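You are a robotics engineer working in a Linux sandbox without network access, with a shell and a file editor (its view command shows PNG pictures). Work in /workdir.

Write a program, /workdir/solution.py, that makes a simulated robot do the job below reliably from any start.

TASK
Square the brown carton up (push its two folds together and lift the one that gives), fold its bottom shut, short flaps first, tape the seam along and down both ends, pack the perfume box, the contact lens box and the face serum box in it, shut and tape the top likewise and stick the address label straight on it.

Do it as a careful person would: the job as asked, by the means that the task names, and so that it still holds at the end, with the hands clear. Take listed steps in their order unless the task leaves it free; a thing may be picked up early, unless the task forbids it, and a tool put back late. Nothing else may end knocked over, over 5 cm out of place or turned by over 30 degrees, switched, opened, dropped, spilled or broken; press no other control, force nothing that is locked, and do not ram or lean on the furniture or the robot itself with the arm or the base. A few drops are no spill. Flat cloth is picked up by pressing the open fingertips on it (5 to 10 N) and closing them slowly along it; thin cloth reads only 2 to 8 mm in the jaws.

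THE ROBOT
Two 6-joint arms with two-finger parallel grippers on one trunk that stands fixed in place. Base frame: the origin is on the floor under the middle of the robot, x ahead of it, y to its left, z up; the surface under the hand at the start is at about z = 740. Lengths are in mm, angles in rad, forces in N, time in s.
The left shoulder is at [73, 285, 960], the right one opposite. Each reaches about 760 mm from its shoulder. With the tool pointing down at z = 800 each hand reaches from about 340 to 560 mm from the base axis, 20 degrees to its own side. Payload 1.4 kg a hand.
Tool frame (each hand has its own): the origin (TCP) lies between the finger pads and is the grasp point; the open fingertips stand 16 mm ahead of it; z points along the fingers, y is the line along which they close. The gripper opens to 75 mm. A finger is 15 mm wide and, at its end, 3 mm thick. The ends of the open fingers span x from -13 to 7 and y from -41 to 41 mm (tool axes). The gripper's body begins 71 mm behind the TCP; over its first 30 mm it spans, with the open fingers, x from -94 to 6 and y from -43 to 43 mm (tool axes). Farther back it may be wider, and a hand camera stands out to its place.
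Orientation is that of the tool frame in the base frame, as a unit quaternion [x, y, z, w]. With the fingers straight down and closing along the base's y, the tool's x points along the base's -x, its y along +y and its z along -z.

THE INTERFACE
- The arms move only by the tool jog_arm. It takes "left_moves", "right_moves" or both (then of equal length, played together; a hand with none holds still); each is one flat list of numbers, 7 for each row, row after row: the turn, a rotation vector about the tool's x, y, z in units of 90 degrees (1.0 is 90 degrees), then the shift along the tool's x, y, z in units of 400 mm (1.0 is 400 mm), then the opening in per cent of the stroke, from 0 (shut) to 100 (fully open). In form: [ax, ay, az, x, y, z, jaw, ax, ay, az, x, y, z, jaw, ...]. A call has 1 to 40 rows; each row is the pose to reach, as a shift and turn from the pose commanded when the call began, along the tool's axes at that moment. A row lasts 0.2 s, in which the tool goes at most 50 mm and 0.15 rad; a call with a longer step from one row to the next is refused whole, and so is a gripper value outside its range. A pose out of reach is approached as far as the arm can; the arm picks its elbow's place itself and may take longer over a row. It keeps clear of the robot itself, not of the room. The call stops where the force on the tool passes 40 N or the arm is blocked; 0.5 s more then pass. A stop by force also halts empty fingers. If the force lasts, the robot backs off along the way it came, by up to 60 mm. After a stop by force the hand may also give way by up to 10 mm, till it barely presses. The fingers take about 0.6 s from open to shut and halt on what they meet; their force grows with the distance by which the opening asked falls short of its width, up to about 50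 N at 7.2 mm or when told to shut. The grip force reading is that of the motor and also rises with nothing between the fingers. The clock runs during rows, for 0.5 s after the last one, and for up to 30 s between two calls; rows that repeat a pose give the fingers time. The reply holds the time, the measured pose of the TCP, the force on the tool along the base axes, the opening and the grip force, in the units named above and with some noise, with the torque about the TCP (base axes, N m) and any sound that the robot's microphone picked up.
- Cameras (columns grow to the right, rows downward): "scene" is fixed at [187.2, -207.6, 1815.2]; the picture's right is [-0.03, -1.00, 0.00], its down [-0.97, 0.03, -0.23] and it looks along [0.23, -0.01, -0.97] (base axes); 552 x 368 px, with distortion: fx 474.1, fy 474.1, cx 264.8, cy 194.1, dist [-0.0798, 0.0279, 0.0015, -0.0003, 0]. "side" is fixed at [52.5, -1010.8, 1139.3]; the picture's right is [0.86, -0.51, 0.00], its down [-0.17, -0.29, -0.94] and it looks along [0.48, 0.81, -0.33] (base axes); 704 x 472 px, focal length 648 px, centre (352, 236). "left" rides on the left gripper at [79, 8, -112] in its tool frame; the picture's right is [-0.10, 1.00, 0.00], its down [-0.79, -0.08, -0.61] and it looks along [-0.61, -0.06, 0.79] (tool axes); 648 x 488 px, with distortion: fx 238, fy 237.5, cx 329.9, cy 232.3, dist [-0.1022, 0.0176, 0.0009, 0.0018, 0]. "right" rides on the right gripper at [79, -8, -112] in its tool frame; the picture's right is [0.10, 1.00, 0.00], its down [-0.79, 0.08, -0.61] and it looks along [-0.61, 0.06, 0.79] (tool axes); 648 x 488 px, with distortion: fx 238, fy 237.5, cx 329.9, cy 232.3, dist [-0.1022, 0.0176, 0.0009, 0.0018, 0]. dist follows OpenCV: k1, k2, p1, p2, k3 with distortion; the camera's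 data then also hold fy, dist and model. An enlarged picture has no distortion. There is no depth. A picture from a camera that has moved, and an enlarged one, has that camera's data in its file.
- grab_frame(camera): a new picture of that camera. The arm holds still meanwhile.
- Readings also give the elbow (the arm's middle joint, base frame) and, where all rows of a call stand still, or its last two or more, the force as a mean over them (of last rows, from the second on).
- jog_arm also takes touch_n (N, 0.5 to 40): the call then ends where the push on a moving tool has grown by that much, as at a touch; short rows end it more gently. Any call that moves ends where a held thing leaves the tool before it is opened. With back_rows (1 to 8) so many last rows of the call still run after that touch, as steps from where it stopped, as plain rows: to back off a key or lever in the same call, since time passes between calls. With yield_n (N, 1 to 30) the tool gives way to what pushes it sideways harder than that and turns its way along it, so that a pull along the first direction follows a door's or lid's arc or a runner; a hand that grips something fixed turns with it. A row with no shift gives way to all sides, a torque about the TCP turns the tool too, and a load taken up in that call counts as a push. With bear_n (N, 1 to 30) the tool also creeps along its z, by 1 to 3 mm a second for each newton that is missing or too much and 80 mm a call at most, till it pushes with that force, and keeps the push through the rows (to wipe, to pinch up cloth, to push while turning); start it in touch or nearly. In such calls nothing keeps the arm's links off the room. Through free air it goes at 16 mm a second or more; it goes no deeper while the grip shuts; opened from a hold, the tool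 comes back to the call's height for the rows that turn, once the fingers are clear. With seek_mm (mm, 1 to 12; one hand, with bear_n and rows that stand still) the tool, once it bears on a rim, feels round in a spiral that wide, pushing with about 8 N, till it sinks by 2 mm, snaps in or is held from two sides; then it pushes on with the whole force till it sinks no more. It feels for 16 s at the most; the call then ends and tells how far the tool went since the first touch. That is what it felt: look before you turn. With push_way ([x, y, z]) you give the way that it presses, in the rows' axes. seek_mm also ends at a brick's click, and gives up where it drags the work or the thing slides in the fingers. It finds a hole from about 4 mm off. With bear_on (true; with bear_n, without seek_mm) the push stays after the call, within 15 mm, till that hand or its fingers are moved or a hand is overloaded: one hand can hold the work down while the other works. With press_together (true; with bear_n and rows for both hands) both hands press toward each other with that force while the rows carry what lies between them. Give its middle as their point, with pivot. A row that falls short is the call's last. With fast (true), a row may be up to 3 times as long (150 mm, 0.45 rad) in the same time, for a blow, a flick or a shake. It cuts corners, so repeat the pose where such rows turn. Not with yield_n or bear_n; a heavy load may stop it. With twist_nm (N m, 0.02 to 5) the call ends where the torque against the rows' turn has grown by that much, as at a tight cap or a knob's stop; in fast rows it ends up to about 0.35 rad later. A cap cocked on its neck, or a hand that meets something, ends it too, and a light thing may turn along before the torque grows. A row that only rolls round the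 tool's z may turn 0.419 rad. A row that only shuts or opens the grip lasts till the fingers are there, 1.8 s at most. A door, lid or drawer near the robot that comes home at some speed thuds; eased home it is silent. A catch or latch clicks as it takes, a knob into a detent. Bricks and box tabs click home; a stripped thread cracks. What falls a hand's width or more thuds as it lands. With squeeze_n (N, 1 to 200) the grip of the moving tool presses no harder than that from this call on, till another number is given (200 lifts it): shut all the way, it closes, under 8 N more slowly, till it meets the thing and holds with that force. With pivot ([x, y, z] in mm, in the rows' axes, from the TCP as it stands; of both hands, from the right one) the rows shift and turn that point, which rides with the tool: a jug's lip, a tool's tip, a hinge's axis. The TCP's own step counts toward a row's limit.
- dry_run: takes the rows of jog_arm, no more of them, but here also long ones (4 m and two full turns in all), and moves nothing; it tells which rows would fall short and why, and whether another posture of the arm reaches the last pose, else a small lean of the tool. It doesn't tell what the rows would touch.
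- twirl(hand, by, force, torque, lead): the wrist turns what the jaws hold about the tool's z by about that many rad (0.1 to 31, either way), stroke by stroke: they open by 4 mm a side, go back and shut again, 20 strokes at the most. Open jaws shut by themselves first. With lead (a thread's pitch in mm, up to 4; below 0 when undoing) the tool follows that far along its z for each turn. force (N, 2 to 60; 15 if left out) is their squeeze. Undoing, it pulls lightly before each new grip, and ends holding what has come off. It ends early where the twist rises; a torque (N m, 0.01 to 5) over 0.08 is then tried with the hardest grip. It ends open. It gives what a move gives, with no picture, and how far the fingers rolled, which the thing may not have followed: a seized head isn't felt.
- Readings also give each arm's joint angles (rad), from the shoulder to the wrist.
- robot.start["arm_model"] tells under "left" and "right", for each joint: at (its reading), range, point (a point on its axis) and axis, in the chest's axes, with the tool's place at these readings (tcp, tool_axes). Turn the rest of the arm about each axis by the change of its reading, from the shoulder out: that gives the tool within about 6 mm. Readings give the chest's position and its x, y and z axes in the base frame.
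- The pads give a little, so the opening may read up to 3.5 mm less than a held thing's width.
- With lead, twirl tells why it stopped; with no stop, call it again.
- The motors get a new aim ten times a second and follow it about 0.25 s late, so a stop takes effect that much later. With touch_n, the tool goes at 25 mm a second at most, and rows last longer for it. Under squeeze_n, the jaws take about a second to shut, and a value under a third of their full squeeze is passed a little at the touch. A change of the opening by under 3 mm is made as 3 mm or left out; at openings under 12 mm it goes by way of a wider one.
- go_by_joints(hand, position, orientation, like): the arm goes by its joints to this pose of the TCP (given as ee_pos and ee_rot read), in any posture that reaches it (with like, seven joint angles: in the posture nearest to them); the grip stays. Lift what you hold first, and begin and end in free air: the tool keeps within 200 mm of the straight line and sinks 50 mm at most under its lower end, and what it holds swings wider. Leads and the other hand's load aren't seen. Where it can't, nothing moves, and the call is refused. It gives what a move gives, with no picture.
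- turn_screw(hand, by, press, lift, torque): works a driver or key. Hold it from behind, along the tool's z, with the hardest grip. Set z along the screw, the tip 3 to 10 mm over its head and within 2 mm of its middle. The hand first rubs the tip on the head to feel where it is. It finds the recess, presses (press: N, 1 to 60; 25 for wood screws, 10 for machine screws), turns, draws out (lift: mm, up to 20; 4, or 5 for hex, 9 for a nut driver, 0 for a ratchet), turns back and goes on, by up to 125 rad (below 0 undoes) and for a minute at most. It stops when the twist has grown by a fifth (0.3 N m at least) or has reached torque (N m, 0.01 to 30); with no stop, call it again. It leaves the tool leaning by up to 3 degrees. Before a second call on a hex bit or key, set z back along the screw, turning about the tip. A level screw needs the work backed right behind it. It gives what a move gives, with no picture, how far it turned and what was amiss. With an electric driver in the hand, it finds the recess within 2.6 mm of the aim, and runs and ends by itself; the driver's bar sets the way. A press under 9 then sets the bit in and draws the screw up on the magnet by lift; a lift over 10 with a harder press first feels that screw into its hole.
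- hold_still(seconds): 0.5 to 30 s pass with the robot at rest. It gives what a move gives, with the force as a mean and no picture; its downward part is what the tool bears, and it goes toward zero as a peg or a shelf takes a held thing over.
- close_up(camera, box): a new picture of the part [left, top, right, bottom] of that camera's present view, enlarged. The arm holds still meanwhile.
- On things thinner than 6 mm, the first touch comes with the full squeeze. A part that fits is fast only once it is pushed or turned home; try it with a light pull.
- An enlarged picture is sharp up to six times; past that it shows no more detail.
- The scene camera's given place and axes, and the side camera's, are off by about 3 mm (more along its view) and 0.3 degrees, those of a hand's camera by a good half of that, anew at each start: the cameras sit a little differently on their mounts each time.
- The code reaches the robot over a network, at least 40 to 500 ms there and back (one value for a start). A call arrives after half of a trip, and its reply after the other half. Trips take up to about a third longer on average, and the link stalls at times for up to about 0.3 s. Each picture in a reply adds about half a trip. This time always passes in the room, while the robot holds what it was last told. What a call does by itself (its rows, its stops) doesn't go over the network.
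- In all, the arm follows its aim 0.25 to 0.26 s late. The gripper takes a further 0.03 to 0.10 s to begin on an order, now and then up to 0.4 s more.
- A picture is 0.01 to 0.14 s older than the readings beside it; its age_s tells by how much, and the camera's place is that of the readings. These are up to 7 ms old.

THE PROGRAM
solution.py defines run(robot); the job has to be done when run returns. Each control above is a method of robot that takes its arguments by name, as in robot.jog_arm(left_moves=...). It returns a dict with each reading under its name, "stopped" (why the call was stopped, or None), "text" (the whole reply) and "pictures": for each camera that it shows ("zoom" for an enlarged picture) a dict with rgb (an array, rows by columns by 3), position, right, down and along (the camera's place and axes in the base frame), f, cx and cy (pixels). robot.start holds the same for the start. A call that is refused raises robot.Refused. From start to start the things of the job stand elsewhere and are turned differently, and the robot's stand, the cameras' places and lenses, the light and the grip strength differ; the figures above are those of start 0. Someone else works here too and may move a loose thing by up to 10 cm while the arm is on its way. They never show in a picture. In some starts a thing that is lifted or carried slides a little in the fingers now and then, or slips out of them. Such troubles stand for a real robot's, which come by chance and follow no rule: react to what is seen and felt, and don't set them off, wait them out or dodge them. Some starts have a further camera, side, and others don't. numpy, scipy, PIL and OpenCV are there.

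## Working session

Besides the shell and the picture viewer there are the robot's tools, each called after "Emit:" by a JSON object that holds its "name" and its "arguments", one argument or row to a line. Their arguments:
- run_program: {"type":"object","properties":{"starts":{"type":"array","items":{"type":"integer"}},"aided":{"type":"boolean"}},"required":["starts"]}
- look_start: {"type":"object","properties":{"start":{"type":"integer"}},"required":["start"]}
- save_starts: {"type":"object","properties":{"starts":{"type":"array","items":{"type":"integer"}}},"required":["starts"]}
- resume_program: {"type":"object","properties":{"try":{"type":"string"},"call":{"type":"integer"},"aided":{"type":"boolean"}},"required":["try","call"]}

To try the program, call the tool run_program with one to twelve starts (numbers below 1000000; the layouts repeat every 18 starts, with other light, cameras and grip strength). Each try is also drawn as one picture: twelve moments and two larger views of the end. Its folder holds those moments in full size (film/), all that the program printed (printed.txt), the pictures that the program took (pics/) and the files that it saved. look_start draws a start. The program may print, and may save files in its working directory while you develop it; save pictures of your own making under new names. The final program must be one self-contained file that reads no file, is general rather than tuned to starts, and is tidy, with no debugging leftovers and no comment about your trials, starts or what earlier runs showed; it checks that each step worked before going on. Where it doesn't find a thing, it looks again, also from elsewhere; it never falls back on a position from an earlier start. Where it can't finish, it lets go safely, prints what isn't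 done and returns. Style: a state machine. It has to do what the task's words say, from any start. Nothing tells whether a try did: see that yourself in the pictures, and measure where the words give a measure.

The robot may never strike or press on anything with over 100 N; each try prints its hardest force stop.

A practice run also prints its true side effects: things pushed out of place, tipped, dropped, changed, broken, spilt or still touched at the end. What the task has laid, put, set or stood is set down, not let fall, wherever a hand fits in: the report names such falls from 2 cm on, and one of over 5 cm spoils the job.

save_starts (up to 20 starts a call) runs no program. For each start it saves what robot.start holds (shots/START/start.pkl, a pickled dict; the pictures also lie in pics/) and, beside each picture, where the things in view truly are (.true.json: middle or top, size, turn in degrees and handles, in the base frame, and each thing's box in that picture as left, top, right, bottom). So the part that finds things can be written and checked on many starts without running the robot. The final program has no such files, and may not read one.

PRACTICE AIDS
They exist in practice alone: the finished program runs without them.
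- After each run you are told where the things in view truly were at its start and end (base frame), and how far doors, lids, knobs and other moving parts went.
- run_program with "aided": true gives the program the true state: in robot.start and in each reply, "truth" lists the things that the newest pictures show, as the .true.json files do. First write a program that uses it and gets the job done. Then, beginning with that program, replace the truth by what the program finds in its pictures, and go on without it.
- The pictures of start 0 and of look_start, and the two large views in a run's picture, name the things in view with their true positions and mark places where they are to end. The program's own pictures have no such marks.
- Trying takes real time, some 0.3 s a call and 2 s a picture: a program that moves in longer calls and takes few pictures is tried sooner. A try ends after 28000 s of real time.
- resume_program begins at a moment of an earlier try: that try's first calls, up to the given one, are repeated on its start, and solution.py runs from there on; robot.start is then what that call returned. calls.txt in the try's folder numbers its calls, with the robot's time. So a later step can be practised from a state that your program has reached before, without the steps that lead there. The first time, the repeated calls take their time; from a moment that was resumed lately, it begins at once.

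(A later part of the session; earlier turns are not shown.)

View /tmp/a.png

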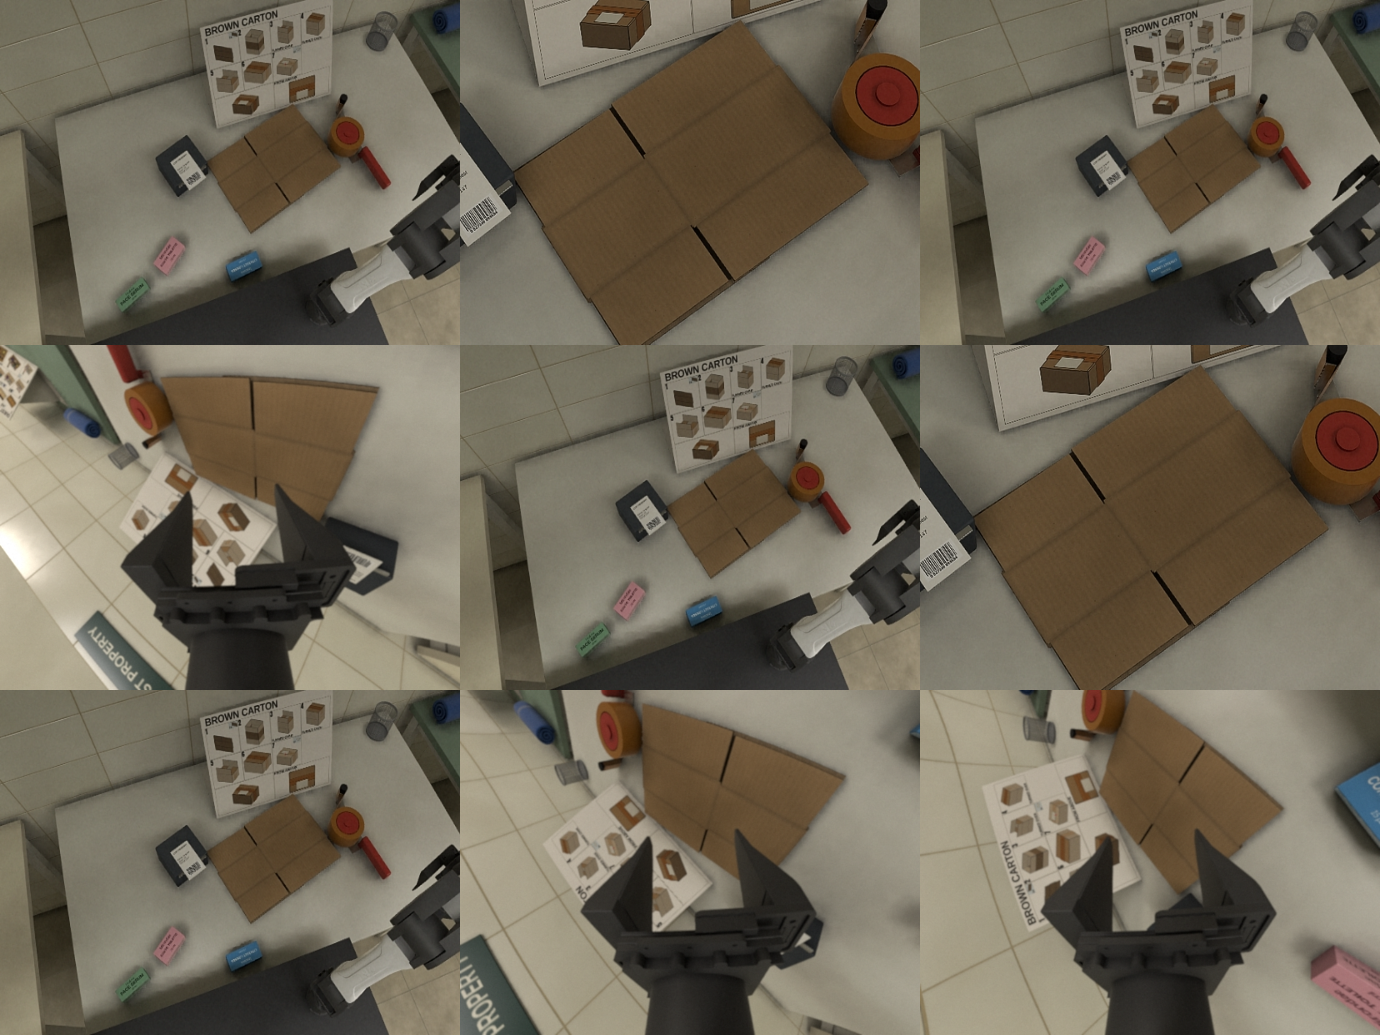

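```bash
cd /workdir; cat dev/eyes.py; grep -n "def calibrate" -A48 dev/job.py
```

```text
# ---------------------------------------------------------------- cameras and calibration

FIX_SPREAD = np.r_[np.full(6, 2.5 * DEG), 10, 10, 6]
MODEL_SPREAD = np.r_[np.full(3, 0.25 * DEG), np.full(3, 1.2)]


class Eyes:
    """Takes pictures and gives each its camera's true pose."""

    def __init__(self, robot, arms):
        self.robot, self.arms = robot, arms
        pictures = robot.start["pictures"]
        self.mount = {h: inv(arms.raw(h)) @ View(pictures[h]).T for h in HANDS}
        self.lens = {name: View(pictures[name]) for name in (*HANDS, "scene")}
        self.white = None
        self.backdrop = np.zeros(self.lens["scene"].size[::-1], np.float32)

    def look(self, camera):
        reply = self.robot.grab_frame(camera=camera)
        data = reply["pictures"][camera]
        if camera not in HANDS:
            view = View(data)
            self.white = view.white
            return view
        raw = View(data, white=np.ones(3)).T @ inv(self.mount[camera])
        view = View(data, self.arms.true(camera, raw) @ self.mount[camera])
        view.raw, view.mount = raw, self.mount[camera]
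        view.hidden = own_hand(view, self.arms.gap(camera))
        return view

    def zoom(self, point, radius):
        """An enlarged scene picture round a point."""
        lens = self.lens["scene"]
        middle = lens.project(point)
        half = radius * lens.f[0] / np.linalg.norm(lens.T[:3, 3] - point) * vec(1.3, 1)
        box = np.r_[np.maximum(middle - half, 0), np.minimum(middle + half, lens.size)]
        reply = self.robot.close_up(camera="scene", box=[int(v) for v in box])
        return View(reply["pictures"]["zoom"], white=self.white)

    def closer(self, view, point, radius):
        """The same where the view is the scene camera's; a hand's picture is close enough as it is."""
        return self.zoom(point, radius) if view.mount is None else view

    def note_backdrop(self, K):
        """Notes where the scene camera sees brown that isn't the flat carton."""
        view = self.look("scene")
        points = np.vstack([apply(T, RIM * half) for T, half in K.panels()])
        carton = np.zeros(self.backdrop.shape, np.uint8)
        cv2.fillConvexPoly(carton, cv2.convexHull(view.project(points).astype(np.int32)), 1)
        beside = cv2.dilate(carton, np.ones((19, 19), np.uint8)) == 0
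        self.backdrop[beside] = ((cv2.blur(brownness(view), (5, 5)) > -0.5) & (view.grey > 0.1))[beside]

    def sight(self, point):
        """An enlarged picture for finding the carton in, but for what the arms hide."""
        view = self.zoom(point, 200)
        balls = []
        for hand in HANDS:
            _, joints, _ = chain(hand, self.arms.solve(hand, self.arms.at(hand))[0])
            balls += [self.arms.balls(hand), [np.r_[joints[1] + s * (joints[2] - joints[1]), 45] for s in np.linspace(0, 1, 6)]]
        points = view.on_level(np.indices(view.size).T, TABLE).reshape(view.rgb.shape)
        return Sight(view, covered(view, np.vstack(balls)), self.lens["scene"].sample(self.backdrop, points) > 0.5)

    def go_looking(self, hand, point, way, distances, boxes):
        """Takes the hand to where its camera sees a point, looking about that way."""
        arms, others = self.arms, self.arms.balls(OTHER[hand])
        tilts = [np.eye(3)] + [rot(axis, a * DEG) for a in (15, 30) for axis in (-Y, X, -X, Y)]
        tilts += [rot(Z, a * DEG) for a in (-35, 35, -50, 50)]
        for tilt, distance, yaw in choices(tilts, distances, sorted(range(-180, 180, 20), key=abs)):
            sight = tilt @ unit(way)
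            T = pose(frame(sight, rot(Z, yaw * DEG + 0.01) @ -Y) @ rot(X, -0.3), point - sight * distance) @ inv(self.mount[hand])
            if arms.solve(hand, T)[1] > 0.1 and arms.room(hand, T, boxes, others, STROKE) > 25:
                arms.grip(hand, STROKE, squeeze_n=200)
                return arms.travel(hand, T, boxes, guarded=False)
        raise Trouble(f"the {hand} camera can't get a view")

    def viewpoints(self, hand, middle, boxes, count=7):
        """Poses from which the hand's camera sees a point, unlike enough to tell all joint offsets apart."""
        arms, others = self.arms, self.arms.balls(OTHER[hand])
        poses = []
        for _ in range(4000):
            R = down(*arms.random.uniform((-100, -40, -55), (100, 40, 55)))
            sight = R @ unit(vec(-0.33, 0, 1.0))
            T = placed(R, middle - sight * arms.random.uniform(250, 360), self.mount[hand][:3, 3])
            if sight[2] < -0.6 and 200 < T[0, 3] < 540 and arms.solve(hand, T)[1] > 0.15:
                if arms.room(hand, T, boxes, others) > 60:
                    poses.append((T, self.sensitivity(hand, T)))
            if len(poses) == 60:
                break
        known, chosen = np.eye(9), []
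        for _ in range(min(count, len(poses))):
            T, J = poses.pop(int(np.argmax([np.linalg.slogdet(known + J.T @ J)[1] for _, J in poses])))
            known += J.T @ J
            chosen.append(T)
        return sorted(chosen, key=lambda T: arms.solve(hand, T)[0][5])

    def sensitivity(self, hand, T):
        base = self.arms.true(hand, T, np.zeros(9)) @ self.mount[hand]
        moved = [self.arms.true(hand, T, step) @ self.mount[hand] for step in np.diag(FIX_SPREAD) / 10]
        return np.array([difference(base, M) / MODEL_SPREAD for M in moved]).T * 10

    def calibrate(self, hand, sights):
        """Fits the arm's offsets to sights: (tool pose read, camera pose seen, that fit's normal matrix).

        Returns each sight's misfit.
        """
        spreads = [np.linalg.inv(normal / 9 + 1e-6 * np.eye(6)) + np.diag(MODEL_SPREAD ** 2) for _, _, normal in sights]
        weights = [np.linalg.inv(np.linalg.cholesky(spread)) for spread in spreads]

        def misses(x):
            rows = [weight @ difference(seen, self.arms.true(hand, raw, x * FIX_SPREAD) @ self.mount[hand])
                    for (raw, seen, _), weight in zip(sights, weights)]
            return np.concatenate(rows + [x])

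        fit = least_squares(misses, self.arms.fix[hand] / FIX_SPREAD, loss="soft_l1", f_scale=2.0)
        self.arms.fix[hand] = fit.x * FIX_SPREAD
        return np.linalg.norm(fit.fun[:-9].reshape(-1, 6), axis=1)


def difference(A, B):
    """The turn and shift that lead from A to B, in A's axes."""
    D = inv(A) @ B
    return np.r_[rotvec(D[:3, :3]), D[:3, 3]]
327:    def calibrate(self):
328-        """Finds each arm's offsets from its camera's pictures of the flat carton."""
329-        if not self.uncalibrated:
330-            return self.survey
331-        arms, eyes, hand = self.arms, self.eyes, self.uncalibrated[0]
332-        self.attempt(f"calibrate the {hand} arm", 4)
333-        C, sights, arms.fix[hand] = flat_frame(self.K), [], np.zeros(9)
334-        for T in eyes.viewpoints(hand, apply(C, (75, 0, 10)), self.around()):
335-            with suppress(Trouble):
336-                arms.travel(hand, T, self.around())
337-                view = eyes.look(hand)
338-                seen, share, normal = fit_camera(view, C)
339-                if share > 0.3:
340-                    sights.append((view.raw, seen, normal))
341-                    misfits = eyes.calibrate(hand, sights)
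342-        self.see_flat()
343-        far, turn = apart(C, flat_frame(self.K))
344-        note("calibrated", hand, len(sights), sights and misfits, far)
345-        if far < 3 and turn < DEG and len(sights) >= 4 and np.sort(misfits)[3] < 8:
346-            self.uncalibrated.remove(hand)
347-        return self.calibrate
348-
349-    def survey(self):
350-        self.attempt("find all things")
351-        self.see_gun()
352-        self.see_label()
353-        for name in GOODS:
354-            self.see_good(name)
355-        self.front = table_front(self.eyes.look("scene"))
356-        self.arms.guard = self.guard
357-        return self.clear_table
358-
359-    def clear_table(self):
360-        """Moves the boxes and the gun out of the carton's way."""
361-        for name, (B, half) in self.goods.items():
362-            if B[1, 3] - np.abs(B[1, :3]) @ half < WORK_LEFT:
363-                self.attempt(f"move the {name} aside")
364-                self.put_aside(name)
365-                self.see_good(name)
366-                return self.clear_table
367-        self.ready_gun()
368-        return self.lay_ready
369-
370-    def lay_ready(self):
371-        """Slides the flat carton to where it can be squared and stood up."""
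372-        self.see_flat()
373-        arms, K, boxes = self.arms, self.K, self.around()
374-
375-        def standing_spare(N):
```

```bash
cd /workdir; cat dev/lab.py; cat runs/100_start5004/printed.txt; cat runs/100_start5004/calls.txt | cut -c1-150 | head -80
```

```text
"""offline: all modules, ideal arms"""
import os,sys,types,numpy as np
os.makedirs('/tmp/fake',exist_ok=True);_d=os.getcwd();os.chdir('/tmp/fake')
_src=open('/workdir/solution.py').read()
exec(compile(_src,'solution.py','exec'),globals());os.chdir(_d)
import pickle,json,glob
class _R: start=pickle.load(open('/workdir/shots/8/start.pkl','rb'))
a=Arms(_R())
def truth(i):
    T={}
    for f in glob.glob(f'/workdir/shots/{i}/pics/*.true.json'):
        for t in json.load(open(f))['things']: T[t['name']]=t
    return T
def seen(f):
    (rgb,fo,c,T,white),K=pickle.load(open(f,'rb'))
    v=View(dict(rgb=rgb,f=fo[0],fy=fo[1],cx=c[0]+.5,cy=c[1]+.5),T,white)
    return Sight(v,np.zeros(rgb.shape[:2],bool),False),K
def tile(ims,n,w=500):
    ims=[cv2.resize(i if i.ndim==3 else np.dstack([i]*3),(w,w*3//4),interpolation=cv2.INTER_AREA) for i in ims]
    ims+=[np.zeros_like(ims[0])]*(-len(ims)%n)
    cv2.imwrite('/tmp/a.png',np.vstack([np.hstack(ims[i:i+n]) for i in range(0,len(ims),n)])[:,:,::-1])
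def ck(f):
    d=pickle.load(open(glob.glob(f)[0],'rb'));J=Job.__new__(Job);J.__dict__.update(d['j']);J.arms=Arms.__new__(Arms);J.arms.__dict__.update(d['a']);J.arms.__dict__.setdefault('failures',Counter());'edges' in d['j'] and J.__dict__.update(front=J.edges is not None and J.edges[0]);return J
def why(arms,hand,steps,gap,others=None):
    for n,(T,avoid,touch) in enumerate(steps):
        q,m=arms.solve(hand,T);b=arms.balls(hand,T,gap);depth=(b[:,:3]-T[:3,3])@T[:3,2]+b[:,3];hind=(depth<-12)|(np.arange(len(b))>=2*len(FINGER))
        def w(bs,bx):
            if not bx: return '-'
            D=np.array([box_distance(*x,bs) for x in bx]);i,j=np.unravel_index(D.argmin(),D.shape);return f'{D.min():.0f}(box{i},ball{j})'
        print(' ',n,f'reach {m/DEG*2-6:.0f} j{np.minimum(q-Q_LOW,Q_HIGH-q).argmin()}','avoid',w(b,avoid),'touch',w(b[hind],touch+[TOP]),f'own {arms.own_room(hand,T,b):.0f}','' if others is None else round(ball_clearance(b,others)-10))
_choose=choose
def explain(f):
    global choose
    def c(arms,hand,at,options,steps,gap,enough,others=None):
        p=_choose(arms,hand,at,options,steps,gap,enough,others);print(hand,p.at and p.at.args,round(p.spare,1));p.at and why(arms,hand,steps(p.at),gap,others);return p
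    choose=c
    try: return f()
    finally: choose=_choose
def pic(f):
    d=json.load(open(f+'.json'));d['rgb']=cv2.imread(f+'.png')[:,:,::-1];return d
def handview(run,f,gap):
    d=pickle.load(open(sorted(glob.glob(run+'/*.ck'),key=lambda f:int(f[:-3].split('_')[-1]))[-1],'rb'));A=Arms.__new__(Arms);A.__dict__.update(d['a'])
    h=f.split('_')[-1];mount=d['e']['mount'][h];D=pic(f);raw=View(D,white=np.ones(3)).T@inv(mount);T=A.true(h,raw)
    v=View(D,T@mount);v.mount=mount;v.hidden=own_hand(v,gap);return v,T
def picsat(run,n,k=1,cam=None):
    """the last k pictures (of a camera) taken up to call n"""
    calls=[l.split() for l in open(run+'/calls.txt') if l[0].isdigit()]
    m=sum(1 for c in calls if int(c[0])<=n and c[-1] in('grab_frame','close_up'))
    fs=[f[:-4] for f in sorted(glob.glob(run+'/pics/*.png'),key=lambda f:int(f.split('/')[-1].split('_')[0])) if not f.split('/')[-1].startswith('000')]
    return [f for f in fs[:m] if cam is None or f.endswith(cam)][-k:]
calibrate: I didn't manage to calibrate the left arm
Not done: taping the bottom, packing the face serum box, packing the contact lens box, packing the perfume box, taping the top, the label, putting the tape gun back.
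1 2.9 s jog_arm
2 7.2 s jog_arm
3 7.3 s grab_frame
4 8.0 s close_up
5 8.2 s grab_frame
6 15.4 s jog_arm
7 15.5 s grab_frame
8 22.4 s jog_arm
9 22.5 s grab_frame
10 23.3 s close_up
11 23.5 s grab_frame
12 30.2 s jog_arm
13 30.3 s grab_frame
14 32.1 s jog_arm
15 32.2 s grab_frame
16 33.4 s jog_arm
17 33.5 s grab_frame
18 39.7 s jog_arm
19 39.8 s grab_frame
20 40.6 s close_up
21 40.8 s grab_frame
22 47.5 s jog_arm
23 47.6 s grab_frame
24 49.2 s jog_arm
25 49.3 s grab_frame
26 55.7 s jog_arm
27 55.8 s grab_frame
28 56.5 s close_up
29 56.7 s grab_frame
30 63.4 s jog_arm
31 63.5 s grab_frame
32 69.9 s jog_arm
33 70.0 s grab_frame
34 70.8 s close_up
35 71.0 s grab_frame
36 71.9 s jog_arm
37 72.7 s jog_arm
```

```bash
cd /workdir; sed -n 1,326p dev/job.py
```

```text
# ---------------------------------------------------------------- the job

# Where the carton may stand for each kind of work, as (x, y, yaw), the likelier places first.
FLAT_PLACES = choices((380, 350, 410, 320, 440, 300), (-183, -210, -155, -240, -125, -275, -300), (8, 0, 16))
SHORT_PLACES = choices((380, 360, 400, 340, 420, 320), (-140, -120, -160, -100, -185), (-8, -13, -3, 4))
LONG_PLACES = choices((380, 400, 360, 420, 340), (-200, -170, -230, -260, -290), (-8, -2, -13, 5))
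TAPING_PLACES = choices((385, 365, 405, 345, 425, 445, 325, 465), (-140, -170, -110, -200, -80, -235), (43, 48, 38))
LYING_PLACES = choices((420, 395, 445, 370, 470, 345), (-140, -110, -175, -210, -80, -245), (0, 12, -12, -25))
PACKING_PLACES = choices((370, 350, 390, 330, 410, 310), (-80, -55, -110, -30), (-30, -38, -22, -46))
LABEL_PLACES = choices((380, 350, 410, 320), (-150, -260, 20, -300), (28, 15, 5, 42, -10))
SPOTS = choices((170, 215, 260, 143, 305, 238, 350), (330, 280, 385, 235, 440, 495, 360), (0, 30, -30, 60, 90, -60))
LOOKOUTS = ((LEFT, (380, 170)), (RIGHT, (420, -450)), (RIGHT, (400, -180)), (LEFT, (400, -20)))
WORK_LEFT, GUN_LEFT, TRIES, STRIPS = 90.0, -475.0, 6, 4


def best(candidates, spare, enough=2.0):
    """The first candidate with enough room, else the one with most, and that room. The demand eases as the search goes on."""
    top = None, -np.inf
    for n, candidate in enumerate(candidates):
        value = spare(candidate)
        if value > top[1]:
            top = candidate, value
        if top[1] >= enough - min(0.08 * n, 4):
            break
    return top


def least(*spares):
    """The least of some rooms, which are worked out only as long as there is hope."""
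    value = np.inf
    for spare in spares:
        value = min(value, spare())
        if value < -8:
            break
    return value


def offset(A, B):
    """How far a thing of the carton's size moves between two poses."""
    return np.dot(apart(A, B), (1, 150))


def near(K):
    """Places round the one that the carton has."""
    return choices(K.middle[0] + vec(0, -20, 20, -40, 40), K.middle[1] + vec(0, 30, -30, 60), K.yaw + vec(0, -10, 10, -20))


class Job:
    """The state machine. Each state looks at the work, does one step if that is needed, and returns the next state."""

    def __init__(self, robot):
        self.robot, self.arms = robot, Arms(robot)
        self.eyes = Eyes(robot, self.arms)
        self.K = self.G = self.L = self.front = None
        self.beyond = [block(900, -210, 0, (500, 540, 400))]
        self.uncalibrated, self.goods, self.inside, self.taped = list(HANDS), {}, [], {}
        self.gun_home = self.gun_taken = self.grip = self.good_held = self.label_held = self.brought = None
        self.labelled, self.tidied, self.counts = False, False, Counter()
        # A fit to a picture that shows too little ends in an error of arithmetic.
        self.faults = Trouble, robot.Refused, ValueError, IndexError, cv2.error

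    def run(self):
        state = self.find_flat
        while state:
            try:
                state = state()
            except self.faults as trouble:
                state = self.recover(state, trouble)
        print(f"Not done: {self.undone()}." if self.undone() else "The carton is packed, taped and labelled.")

    def attempt(self, what, tries=TRIES):
        """Counts a try, and tells how many went before it."""
        self.counts[what] += 1
        if self.counts[what] > tries:
            raise Spent(f"I didn't manage to {what}")
        return self.counts[what] - 1

    # -------- knowing where things are

    def around(self, *but):
        """What hands and carton keep clear of."""
        if self.front is None:
            return self.beyond + [block(500, 0, 0, (700, 1600, 80))]
        things = dict(self.goods, gun=gun_box(self.G), feeder=feeder_box(self.L), label=(self.L, vec(*LABEL_HALF, 3)))
        return self.beyond + [box for name, box in things.items() if name not in but]

    def everything(self, *but):
        return self.around(*but) + (self.K.panels() if self.K else [])

    def park(self):
        """Takes both hands out of the scene camera's way, the one with the shorter way first if it can."""
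        arms, away = self.arms, [h for h in HANDS if apart(self.arms.aim(h), PARK[h])[0] > 30]
        away.sort(key=lambda h: apart(arms.aim(h), PARK[h])[0])
        for hand in away[:-1]:
            with suppress(Trouble):
                arms.travel(hand, PARK[hand], self.everything(), guarded=False)
                away.remove(hand)
        for hand in away[::-1]:
            arms.travel(hand, PARK[hand], self.everything(), guarded=False)

    def views(self):
        """Pictures to search in: the scene camera's, then the hand cameras' from several places."""
        self.park()
        yield self.eyes.look("scene")
        for hand, (x, y) in LOOKOUTS:
            with suppress(Trouble):
                self.eyes.go_looking(hand, vec(x, y, TABLE), -Z, (330, 280), self.everything())
                view = self.eyes.look(hand)
                self.park()
                yield view

    def find(self, what, guess):
        for view in self.views():
            found = guess(view)
            if found is not None:
                return view, found
        raise Trouble(f"I can't find the {what}")

    def see_flat(self):
        view, C = self.find("flat carton", guess_flat)
        C, share = fit_flat(self.eyes.closer(view, apply(C, (75, 0, 10)), 190), C)
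        if share < 0.4:
            raise Trouble("the flat carton's edges aren't clear")
        self.K = opened(C)
        self.eyes.note_backdrop(self.K)
        note("flat", C[:2, 3], self.K.yaw, share)

    def see_gun(self):
        view, G = self.find("tape gun", guess_gun)
        fitted, share = fit_gun(self.eyes.closer(view, apply(G, (0, 0, 30)), 160), G)
        self.G = fitted if share > 0.3 else G

    def see_label(self):
        view, L = self.find("address label", guess_label)
        fitted, share = fit_fed_label(self.eyes.closer(view, L[:3, 3], 90), L)
        self.L = fitted if share > 0.4 else L

    def see_good(self, name):
        view, box = self.find(name, lambda view: guess_good(view, name))
        fitted, share = fit_good(self.eyes.closer(view, box[0][:3, 3], 90), name, box)
        self.goods[name] = fitted if share > 0.4 else box

    def see(self, skew=0, flaps=0):
        """Finds the opened carton again; its skew and its upper flaps may be off by about so many degrees."""
        def fit(M):
            return fit_carton(sight, M, (15, 15, 6, skew, *(flaps * (M.flaps[M.upper] < 80 * DEG) * (not M.lying))))

        self.park()
        K = self.K
        for wide in (False, False, True, False, True):
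            sight = self.eyes.sight(K.middle + 30 * Z)
            before, (K, _) = K, max(map(fit, rough_cartons(sight, self.K) if wide else [K]), key=lambda found: found[1])
            N = unfolded(sight, K)
            K = K if N is K else fit(N)[0]
            note("seen", describe(K), sight.agreement(K))
            if sight.agreement(K) > 0.7 and apart(K.T, before.T)[0] < 40:
                self.K = K
                return sight
        raise Trouble("I can't make out how the carton stands")

    def guard(self):
        if displaced(self.eyes.sight(self.K.middle + 30 * Z), self.K):
            raise Trouble("the carton has been moved")

    # -------- choosing and reaching places

    def overhang(self, K):
        return self.front - min(T[0, 3] - np.abs(T[0, :3]) @ half for T, half in K.panels())

    def stands(self, K):
        """Whether the carton is on the table, but for its flaps or a corner, and clear of the other things."""
        allowed = 60 if K.lying else 50 if abs(K.yaw) > 30 else 25 if K.upper == LID else -8
        return self.overhang(K) < allowed and carton_room(K, self.around()) > 10

    def place(self, K, places, *spares, enough=2.0):
        """The carton at the place that has most room by all these measures, and that room."""
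        candidates = sorted(filter(self.stands, (K.moved(*place) for place in places)), key=lambda N: not N.lying and self.overhang(N) > 25)
        N, room = best(candidates, lambda N: least(*[partial(spare, N) for spare in spares]), enough)
        note("place", N and describe(N), room)
        if N is None:
            raise Trouble("no room for the carton")
        return N, room

    def carrier(self):
        """How the standing carton is moved, and the room for that: by a flap while it is empty and one is upright."""
        by_flap = not self.inside and self.K.flaps[self.K.upper][self.K.facing(-self.K.far)] < 20 * DEG
        return (carry_by_flap, flap_spare) if by_flap else (carry, carry_spare)

    def bring(self, places, spare):
        """Moves the standing carton to one of the places, unless it has room enough where it is."""
        if spare(self.K) < (-4 if self.brought is places else 0):
            goal, room = self.place(self.K, places, spare, lambda N: self.carrier()[1](self.arms, N, N, self.around()))
            self.carry_to(goal, spare, room)
            self.brought = places

    def stage(self, goal, way_spare):
        """The goal if the carton can be taken there in one go, else a place on the way."""
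        arms, K, boxes = self.arms, self.K, self.around()
        (x, y, _), (dx, dy, _), turn = goal.middle, K.middle - goal.middle, K.yaw - goal.yaw
        stages = choices(x + vec(0, -20, dx / 2, -40, dx), y + vec(0, dy / 2, dy), goal.yaw + turn * vec(0, 0.5, 0.75, 1))
        stages = [goal] + [N for N in (K.moved(*stage) for stage in stages[1:]) if offset(N.T, K.T) > 25 and self.stands(N)]
        return best(stages, lambda N: least(lambda: way_spare(arms, K, N, boxes),
                                            lambda: max(way_spare(arms, N, goal, boxes), -3) + 1), 0)[0]

    def carry_to(self, goal, spare, room):
        """Takes the standing carton toward the goal, in several goes if need be, till it has about the room that it would have there."""
        for goes in range(6):
            if spare(self.K) >= min(room - 2, 0) - 1.5 * max(goes - 1, 0) or offset(self.K.T, goal.T) < 8:
                return
            move, way_spare = self.carrier()
            N = self.stage(goal, way_spare)
            move(self.arms, self.K, N, self.around())
            self.K = N
            self.see(10 * (not self.taped), 8)
        raise Trouble("the carton didn't get to its place")

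    def stand(self, places, spare):
        """Stands the lying carton up: at one of the places if a hand can take it there, else about where it lies."""
        arms, K, boxes = self.arms, self.K, self.around()
        reach = partial(flap_spare, arms, K, boxes=boxes)
        N, _ = self.place(tumbled(K), places, reach, spare)
        if reach(N) < -2:
            N, _ = self.place(tumbled(K), near(K), reach)
        carry_by_flap(arms, K, N, boxes)
        self.K = N
        self.see(10 * (not self.taped), 10)

    def ready_gun(self):
        """Turns the gun so that it can be taken for taping, and moves it out of the carton's way."""
        for _ in range(4):
            away = np.inf if self.gun_taken is None else offset(self.G, self.gun_taken)
            if gun_spare(self.arms, self.G, self.everything("gun")) >= (-4 if away < 25 else 0) and self.G[1, 3] < GUN_LEFT + 15:
                return
            if away < 40:
                self.gun_taken = None
            self.shove(self.better_for_gun() if self.gun_taken is None else self.gun_taken)
        raise Trouble("the tape gun didn't come to lie well")

    def better_for_gun(self):
        arms, G, boxes = self.arms, self.G, self.everything("gun")
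        moves = choices((0, -25, -50, 25, -80), (0, -25, -50, 30, 60, 100), (0, 10, 18, 26, 34, 42, 50, -15, -35))
        goals = [slid(G, (dx, min(0, GUN_LEFT - G[1, 3]) + dy, turn * DEG + 1e-9)) for dx, dy, turn in moves]
        goal, _ = best((M for M in goals if M[0, 3] > self.front + 80 and M[1, 3] < GUN_LEFT + 5), lambda M: least(
            lambda: gun_spare(arms, M, boxes) - 4,
            lambda: min(clearance(carried(inv(blend(G, M, s)), GUN_BALLS), boxes) for s in (0.5, 1)) - 6,
            lambda: shove_posture(arms, G, M, boxes).spare - 2))
        if goal is None:
            raise Trouble("no room for the tape gun")
        note("gun goal", difference(G, goal)[2] / DEG, goal[:2, 3] - G[:2, 3])
        return goal

    def shove(self, goal):
        """Moves the gun to the goal, or as far toward it as one grip allows."""
        arms, G, boxes = self.arms, self.G, self.everything("gun")
        self.G, _ = best([blend(G, goal, s) for s in (1, 0.75, 0.5, 0.3)], lambda M: shove_posture(arms, G, M, boxes).spare, 0.5)
        lay = shove_gun(arms, self.eyes, G, self.G, boxes)
        self.gun_home = lay if self.gun_home is None else self.gun_home
        self.see_gun()

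    def put_aside(self, name):
        """Moves a box to a free spot left of the work, where the hand can take it again."""
        arms, (B, half), boxes = self.arms, self.goods[name], self.everything(name)
        spots = [block(x, y, (yaw + end) * DEG + 1e-9, 2 * half)[0] for y, x, yaw in SPOTS for end in (0, 180)]

        def free(view, bare, S):
            ground = face(S, -half[0] - 8, half[0] + 8, -half[1] - 8, half[1] + 8, -half[2])
            return (ground[:, 1].min() > WORK_LEFT + 20 and np.prod(shows(view, bare, ground)) > 0.9
                    and clearance(box_balls(S, half), boxes) > 23)

        def spare(hand, grips, S):
            return least(lambda: good_posture(arms, [S], half, boxes).spare - 4,
                         lambda: good_posture(arms, [B, S], half, boxes, hand, grips).spare - 1)

        ways = [(min(good_posture(arms, [B], half, boxes, hand, grips).spare, 6), hand, grips)
                for grips, hand in product((LEVEL_GRIP, ROLLED_GRIP), HANDS)]
        ways = sorted((way for way in ways if way[0] >= TIGHT + 1), key=lambda way: -way[0])
        for view in islice(self.views(), 2):
            open_spots = list(filter(partial(free, view, bare_table(view)), spots))
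            for at_box, hand, grips in ways:
                S, room = best(open_spots, partial(spare, hand, grips), min(2, at_box - 1))
                note("aside", name, hand, grips[0], S is not None and S[:2, 3], room)
                if room >= min(-1, at_box - 1.5):
                    self.take(name, hand, good_posture(arms, [B, S], half, boxes, hand, grips))
                    self.goods[name] = S, half
                    return self.set_down()
        self.push_free(name)

    def push_free(self, name):
        """Pushes a box that the fingers can't get round along its length, to where it lies freer."""
        arms, (B, half), boxes = self.arms, self.goods[name], self.everything(name)

        def spare(option):
            hand, far = option
            midway, S = (shifted(B, s * far * B[:3, 0]) for s in (0.5, 1))
            return least(lambda: S[0, 3] - self.front - 60, lambda: min(clearance(box_balls(M, half), boxes) for M in (midway, S)) + 4,
                         lambda: push_posture(arms, hand, B, half, far, boxes).spare,
                         lambda: max(good_posture(arms, [S], half, boxes, h, LEVEL_GRIP).spare for h in HANDS) - 2)

        (hand, far), room = best(choices(HANDS, (50, -50, 80, -80, 110, -110, 140, -140)), spare)
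        note("push", name, hand, far, room)
        if room < TIGHT:
            raise Trouble(f"no room to move the {name}")
        push_box(arms, hand, (B, half), far, boxes)
        self.goods[name] = shifted(B, far * B[:3, 0]), half

    def take(self, name, hand, posture):
        at = need(posture, f"take the {name}")
        self.good_held = name, hand, at
        with trying(self.arms, hand, at):
            self.goods[name] = pick(self.arms, self.eyes, hand, name, self.goods[name], at, self.everything(name))

    def set_down(self):
        name, hand, at = self.good_held
        set_aside(self.arms, hand, at, *self.goods[name], self.everything(name))
        self.good_held = None

    # -------- the states

    def find_flat(self):
        self.attempt("find the carton")
        self.see_flat()
        far = max(T[0, 3] + np.abs(T[0, :3]) @ half for T, half in self.K.panels())
        self.beyond = [block(max(far + 10, 600) + 250, -210, 0, (500, 540, 400))]
        return self.calibrate
```

```bash
cd /workdir; sed -n 369,700p dev/job.py
```

```text
    def lay_ready(self):
        """Slides the flat carton to where it can be squared and stood up."""
        self.see_flat()
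        arms, K, boxes = self.arms, self.K, self.around()

        def standing_spare(N):
            squared = opened(flat_frame(N), 85)
            return flap_spare(arms, squared, tumbled(squared), boxes)

        spares = lambda N: squaring_spare(arms, N, boxes), standing_spare
        here = least(*[partial(spare, K) for spare in spares])
        if here >= 0:
            return self.square
        goal, room = self.place(K, FLAT_PLACES, *spares, lambda N: max(sliding_spare(arms, K, N, boxes) + 5, 3), enough=7)
        if here >= min(room, 0) - 2 * self.counts["slide the carton"]:
            return self.square
        self.attempt("slide the carton")
        N = self.stage(goal, sliding_spare)
        slide(arms, K, N, boxes)
        self.K = N
        return self.lay_ready

    def square(self):
        self.attempt("square the carton")
        Squarer(self.arms, self.K, self.around()).square()
        self.K = opened(flat_frame(self.K), 85)
        self.see(skew=20)
        return self.stand_up

    def stand_up(self):
        if not self.K.lying:
            return self.fold_shorts
        self.attempt("stand the carton up")
        self.stand(SHORT_PLACES, lambda N: shorts_spare(self.arms, N, self.around()))
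        return self.stand_up

    def fold_shorts(self):
        arms, boxes = self.arms, self.around()
        for hand in (RIGHT, LEFT):
            K = self.K
            if K.flaps[K.upper][K.facing(SIDE[hand] * K.left)] < 60 * DEG:
                failures = self.attempt(f"fold the {hand} short flap of the {END_NAMES[K.upper]}")
                self.bring(SHORT_PLACES, lambda N: shorts_spare(arms, N, boxes) + 3)
                fold_shorts(arms, self.K, hand, boxes, failures)
                self.K.skew = np.pi / 2
                self.see(6 * (not self.taped), 10)
                return self.fold_shorts
        return self.fold_longs

    def fold_longs(self):
        arms, boxes = self.arms, self.around()
        for side, name in ((-1, "near"), (1, "far")):
            K = self.K
            if K.flaps[K.upper][K.facing(side * K.far)] < HALF_SHUT * DEG:
                self.attempt(f"fold the {name} long flap of the {END_NAMES[K.upper]}", 4)
                self.bring(LONG_PLACES, lambda N: longs_spare(arms, N, boxes))
                fold_long(arms, self.K, self.K.facing(side * self.K.far), boxes)
                self.see(4 * (not self.taped), 10)
                return self.fold_longs
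        return self.tape

    def tape(self):
        arms, end = self.arms, self.K.upper
        self.attempt(f"tape the {END_NAMES[end]}", 9)
        self.K.flaps[end][::2] = np.minimum(self.K.flaps[end][::2], (GABLE + 10) * DEG)
        self.bring(TAPING_PLACES, lambda N: taping_spare(arms, N, self.around("gun")))
        self.see_gun()
        self.ready_gun()
        self.grip = TAPING_GRIP
        self.G, self.grip = take_gun(arms, self.eyes, self.G, self.everything("gun"))
        self.gun_taken, self.gun_home = self.G, self.G if self.gun_home is None else self.gun_home
        if slid_in_hand(self.grip):
            raise Trouble("the tape gun has slid in the fingers")
        self.K.skew = np.pi / 2
        taper = Taper(arms, self.eyes, self.K, self.grip, self.around("gun"))
        try:
            taper.lay()
        finally:
            self.grip = taper.grip
        self.counts["strips", end] += 1
        return self.check_tape

    def return_gun(self):
        put_gun(self.arms, self.eyes, self.G, self.grip, self.everything("gun"))
        self.grip = None

    def see_tail(self, hand):
        """The share of tape on the end wall at that hand's side, in a list that is empty if the wall can't be seen."""
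        for _ in range(2):
            with suppress(Trouble):
                return [tail_taped(self.eyes, self.K, hand, self.everything())]
            self.park()
        print(f"I couldn't get a look at the tape on the {hand} end wall.")
        return []

    def check_tape(self):
        self.attempt("see the tape", 16)
        if self.grip is not None:
            self.return_gun()
        view = self.see().view
        K = self.K
        shares = [seam_taped(view, K), *[share for hand in HANDS for share in self.see_tail(hand)]]
        note("tape", *shares)
        if min(shares) < 0.7 and self.counts["strips", K.upper] < STRIPS:
            print(f"The tape on the {END_NAMES[K.upper]} isn't whole; I lay another strip.")
            return self.tape
        self.taped[K.upper] = min(shares) >= 0.7
        return self.turn_over if K.upper == BOTTOM else self.peel_label

    def turn_over(self):
        """Lays the carton on a long wall, and stands it on its bottom by a lid flap."""
        arms, K, boxes = self.arms, self.K, self.around()
        if K.upper == LID and not K.lying:
            return self.pack
        tries = self.attempt("turn the carton over", 8)
        if K.lying:
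            self.stand(PACKING_PLACES, lambda N: packing_spare(arms, N, boxes))
            return self.turn_over

        def spare(M, N):
            return least(lambda: carry_spare(arms, M, N, boxes), lambda: flap_spare(arms, N, tumbled(N), boxes))

        N, room = self.place(tumbled(K), LYING_PLACES + near(K), partial(spare, K))
        if room < -1 and tries < 3:
            goal, more = self.place(tumbled(K), LYING_PLACES, lambda N: spare(K.moved(*N.middle[:2], N.yaw), N))
            if more > room + 2:
                self.carry_to(K.moved(*goal.middle[:2], goal.yaw), lambda M: spare(M, goal), more)
                return self.turn_over
        carry(arms, K, N, boxes)
        self.K = N
        self.see()
        return self.turn_over

    def pack(self):
        arms = self.arms
        name = next((name for name in GOODS if name not in self.inside), None)
        self.see(flaps=8)
        if name is None:
            return self.fold_shorts
        failures = self.attempt(f"pack the {name}", 7)
        self.bring(PACKING_PLACES, lambda N: packing_spare(arms, N, self.around()))
        if failures > 0 and len(self.inside) == 2 or failures > 1 and self.inside:
            make_room(arms, self.K, self.around())
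        self.see_good(name)
        B, half = self.goods[name]
        posture = good_posture(arms, [B], half, self.everything(name))
        if posture.spare < 2:
            self.put_aside(name)
            return self.pack
        self.take(name, LEFT, posture)
        put_in(arms, self.K, self.goods[name][1], LANES[len(self.inside)], self.around(name), failures > 3)
        self.good_held = None
        self.look_inside()
        return self.pack

    def look_inside(self):
        """Notes the boxes that the left hand's camera sees in the carton."""
        self.arms.grip(LEFT, 48, squeeze_n=200)
        self.arms.travel(LEFT, in_carton(self.K, MIDDLE_LANE, OVER_CARTON), self.everything(), keep=10, guarded=False)
        for name in packed(self.eyes.look(LEFT), self.K):
            if name not in self.inside:
                self.inside.append(name)
                del self.goods[name]
        note("inside", self.inside)

    def peel_label(self):
        arms = self.arms
        failures = self.attempt("peel the label off")
        self.see_label()
        L, boxes = self.L, self.around("feeder", "label")

        def spare(hand, N):
            return labelling_spare(arms, L, N, hand, boxes)

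        self.bring(LABEL_PLACES, lambda N: best(HANDS, lambda hand: spare(hand, N))[1])
        hand, _ = best(HANDS, lambda hand: spare(hand, self.K), 0)
        at = need(label_posture(arms, L, self.K, hand, boxes), "take the label")
        peel(arms, self.eyes, hand, at, L, self.everything("label"), min(failures, 3))
        self.label_held = hand, at
        return self.stick_label

    def stick_label(self):
        self.attempt("stick the label on", 3)
        hand, at = self.label_held
        lay_label(self.arms, hand, at, self.K, self.around("label"))
        self.label_held = None
        self.see()
        slant = label_slant(self.eyes.zoom(self.K.middle + HALF[1] * Z, 120), self.K, hand)
        note("slant", slant)
        if slant is None:
            return self.peel_label
        self.labelled = slant < 8
        return self.tidy

    def tidy(self):
        """Puts the gun back as it lay, and takes the hands away."""
        self.attempt("put the tape gun back")
        self.see_gun()
        far, turn = apart(self.G, self.gun_home)
        if far > 20 or turn > 12 * DEG:
            self.shove(self.gun_home)
            return self.tidy
        self.park()
        self.tidied = True
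        return None

    # -------- trouble

    def let_go(self, anywhere):
        """Puts down what the hands hold, but for the label, and draws them back."""
        arms = self.arms
        for hand in HANDS:
            if anywhere and arms.load[hand] is not None and arms.gap(hand) > 15:
                with suppress(Trouble):
                    arms.lower(hand, [shifted(arms.aim(hand), -down * Z) for down in range(10, 300, 10)])
                arms.load[hand] = None
        if self.grip is not None and arms.load[RIGHT] is not None:
            arms.back_off(LEFT)
            arms.back_off(RIGHT, Z)
            self.return_gun()
        if self.good_held and arms.load[self.good_held[1]] is not None and arms.gap(self.good_held[1]) > 15:
            self.set_down()
        self.grip = self.good_held = None
        for hand in HANDS:
            if not self.label_held or self.label_held[0] != hand:
                arms.load[hand] = None
                if arms.gap(hand) > 0.6:
                    arms.grip(hand, max(arms.gap(hand) + 12, 30), squeeze_n=200)
                arms.back_off(hand)
        self.park()

    def recover(self, state, trouble):
        """Lets go, looks at everything anew, and tells which state to go on with."""
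        print(f"{state.__name__}: {trouble}")
        note("TROUBLE", state.__name__, trouble)
        for anywhere in (False, False, True, True):
            with suppress(*self.faults):
                self.let_go(anywhere)
                if isinstance(trouble, Spent) or self.counts["trouble"] > 20:
                    break
                self.counts["trouble"] += 1
                return self.look_anew(state)
        return None

    def look_anew(self, state):
        if self.front is None:
            return self.find_flat
        if state in (self.clear_table, self.lay_ready, self.square):
            state = self.clear_table
            self.see_flat()
        else:
            self.see(8 * (not self.taped), 25)
        if state == self.pack:
            with suppress(Trouble):
                self.look_inside()
        with suppress(Trouble):
            self.see_gun()
        for name in list(self.goods):
            self.see_good(name)
        return state

    def undone(self):
        steps = [("taping the bottom", self.taped.get(BOTTOM)), *[(f"packing the {name}", name in self.inside) for name in GOODS],
                 ("taping the top", self.taped.get(LID)), ("the label", self.labelled), ("putting the tape gun back", self.tidied)]
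        return ", ".join(step for step, done in steps if not done)


def run(robot):
    Job(robot).run()
```

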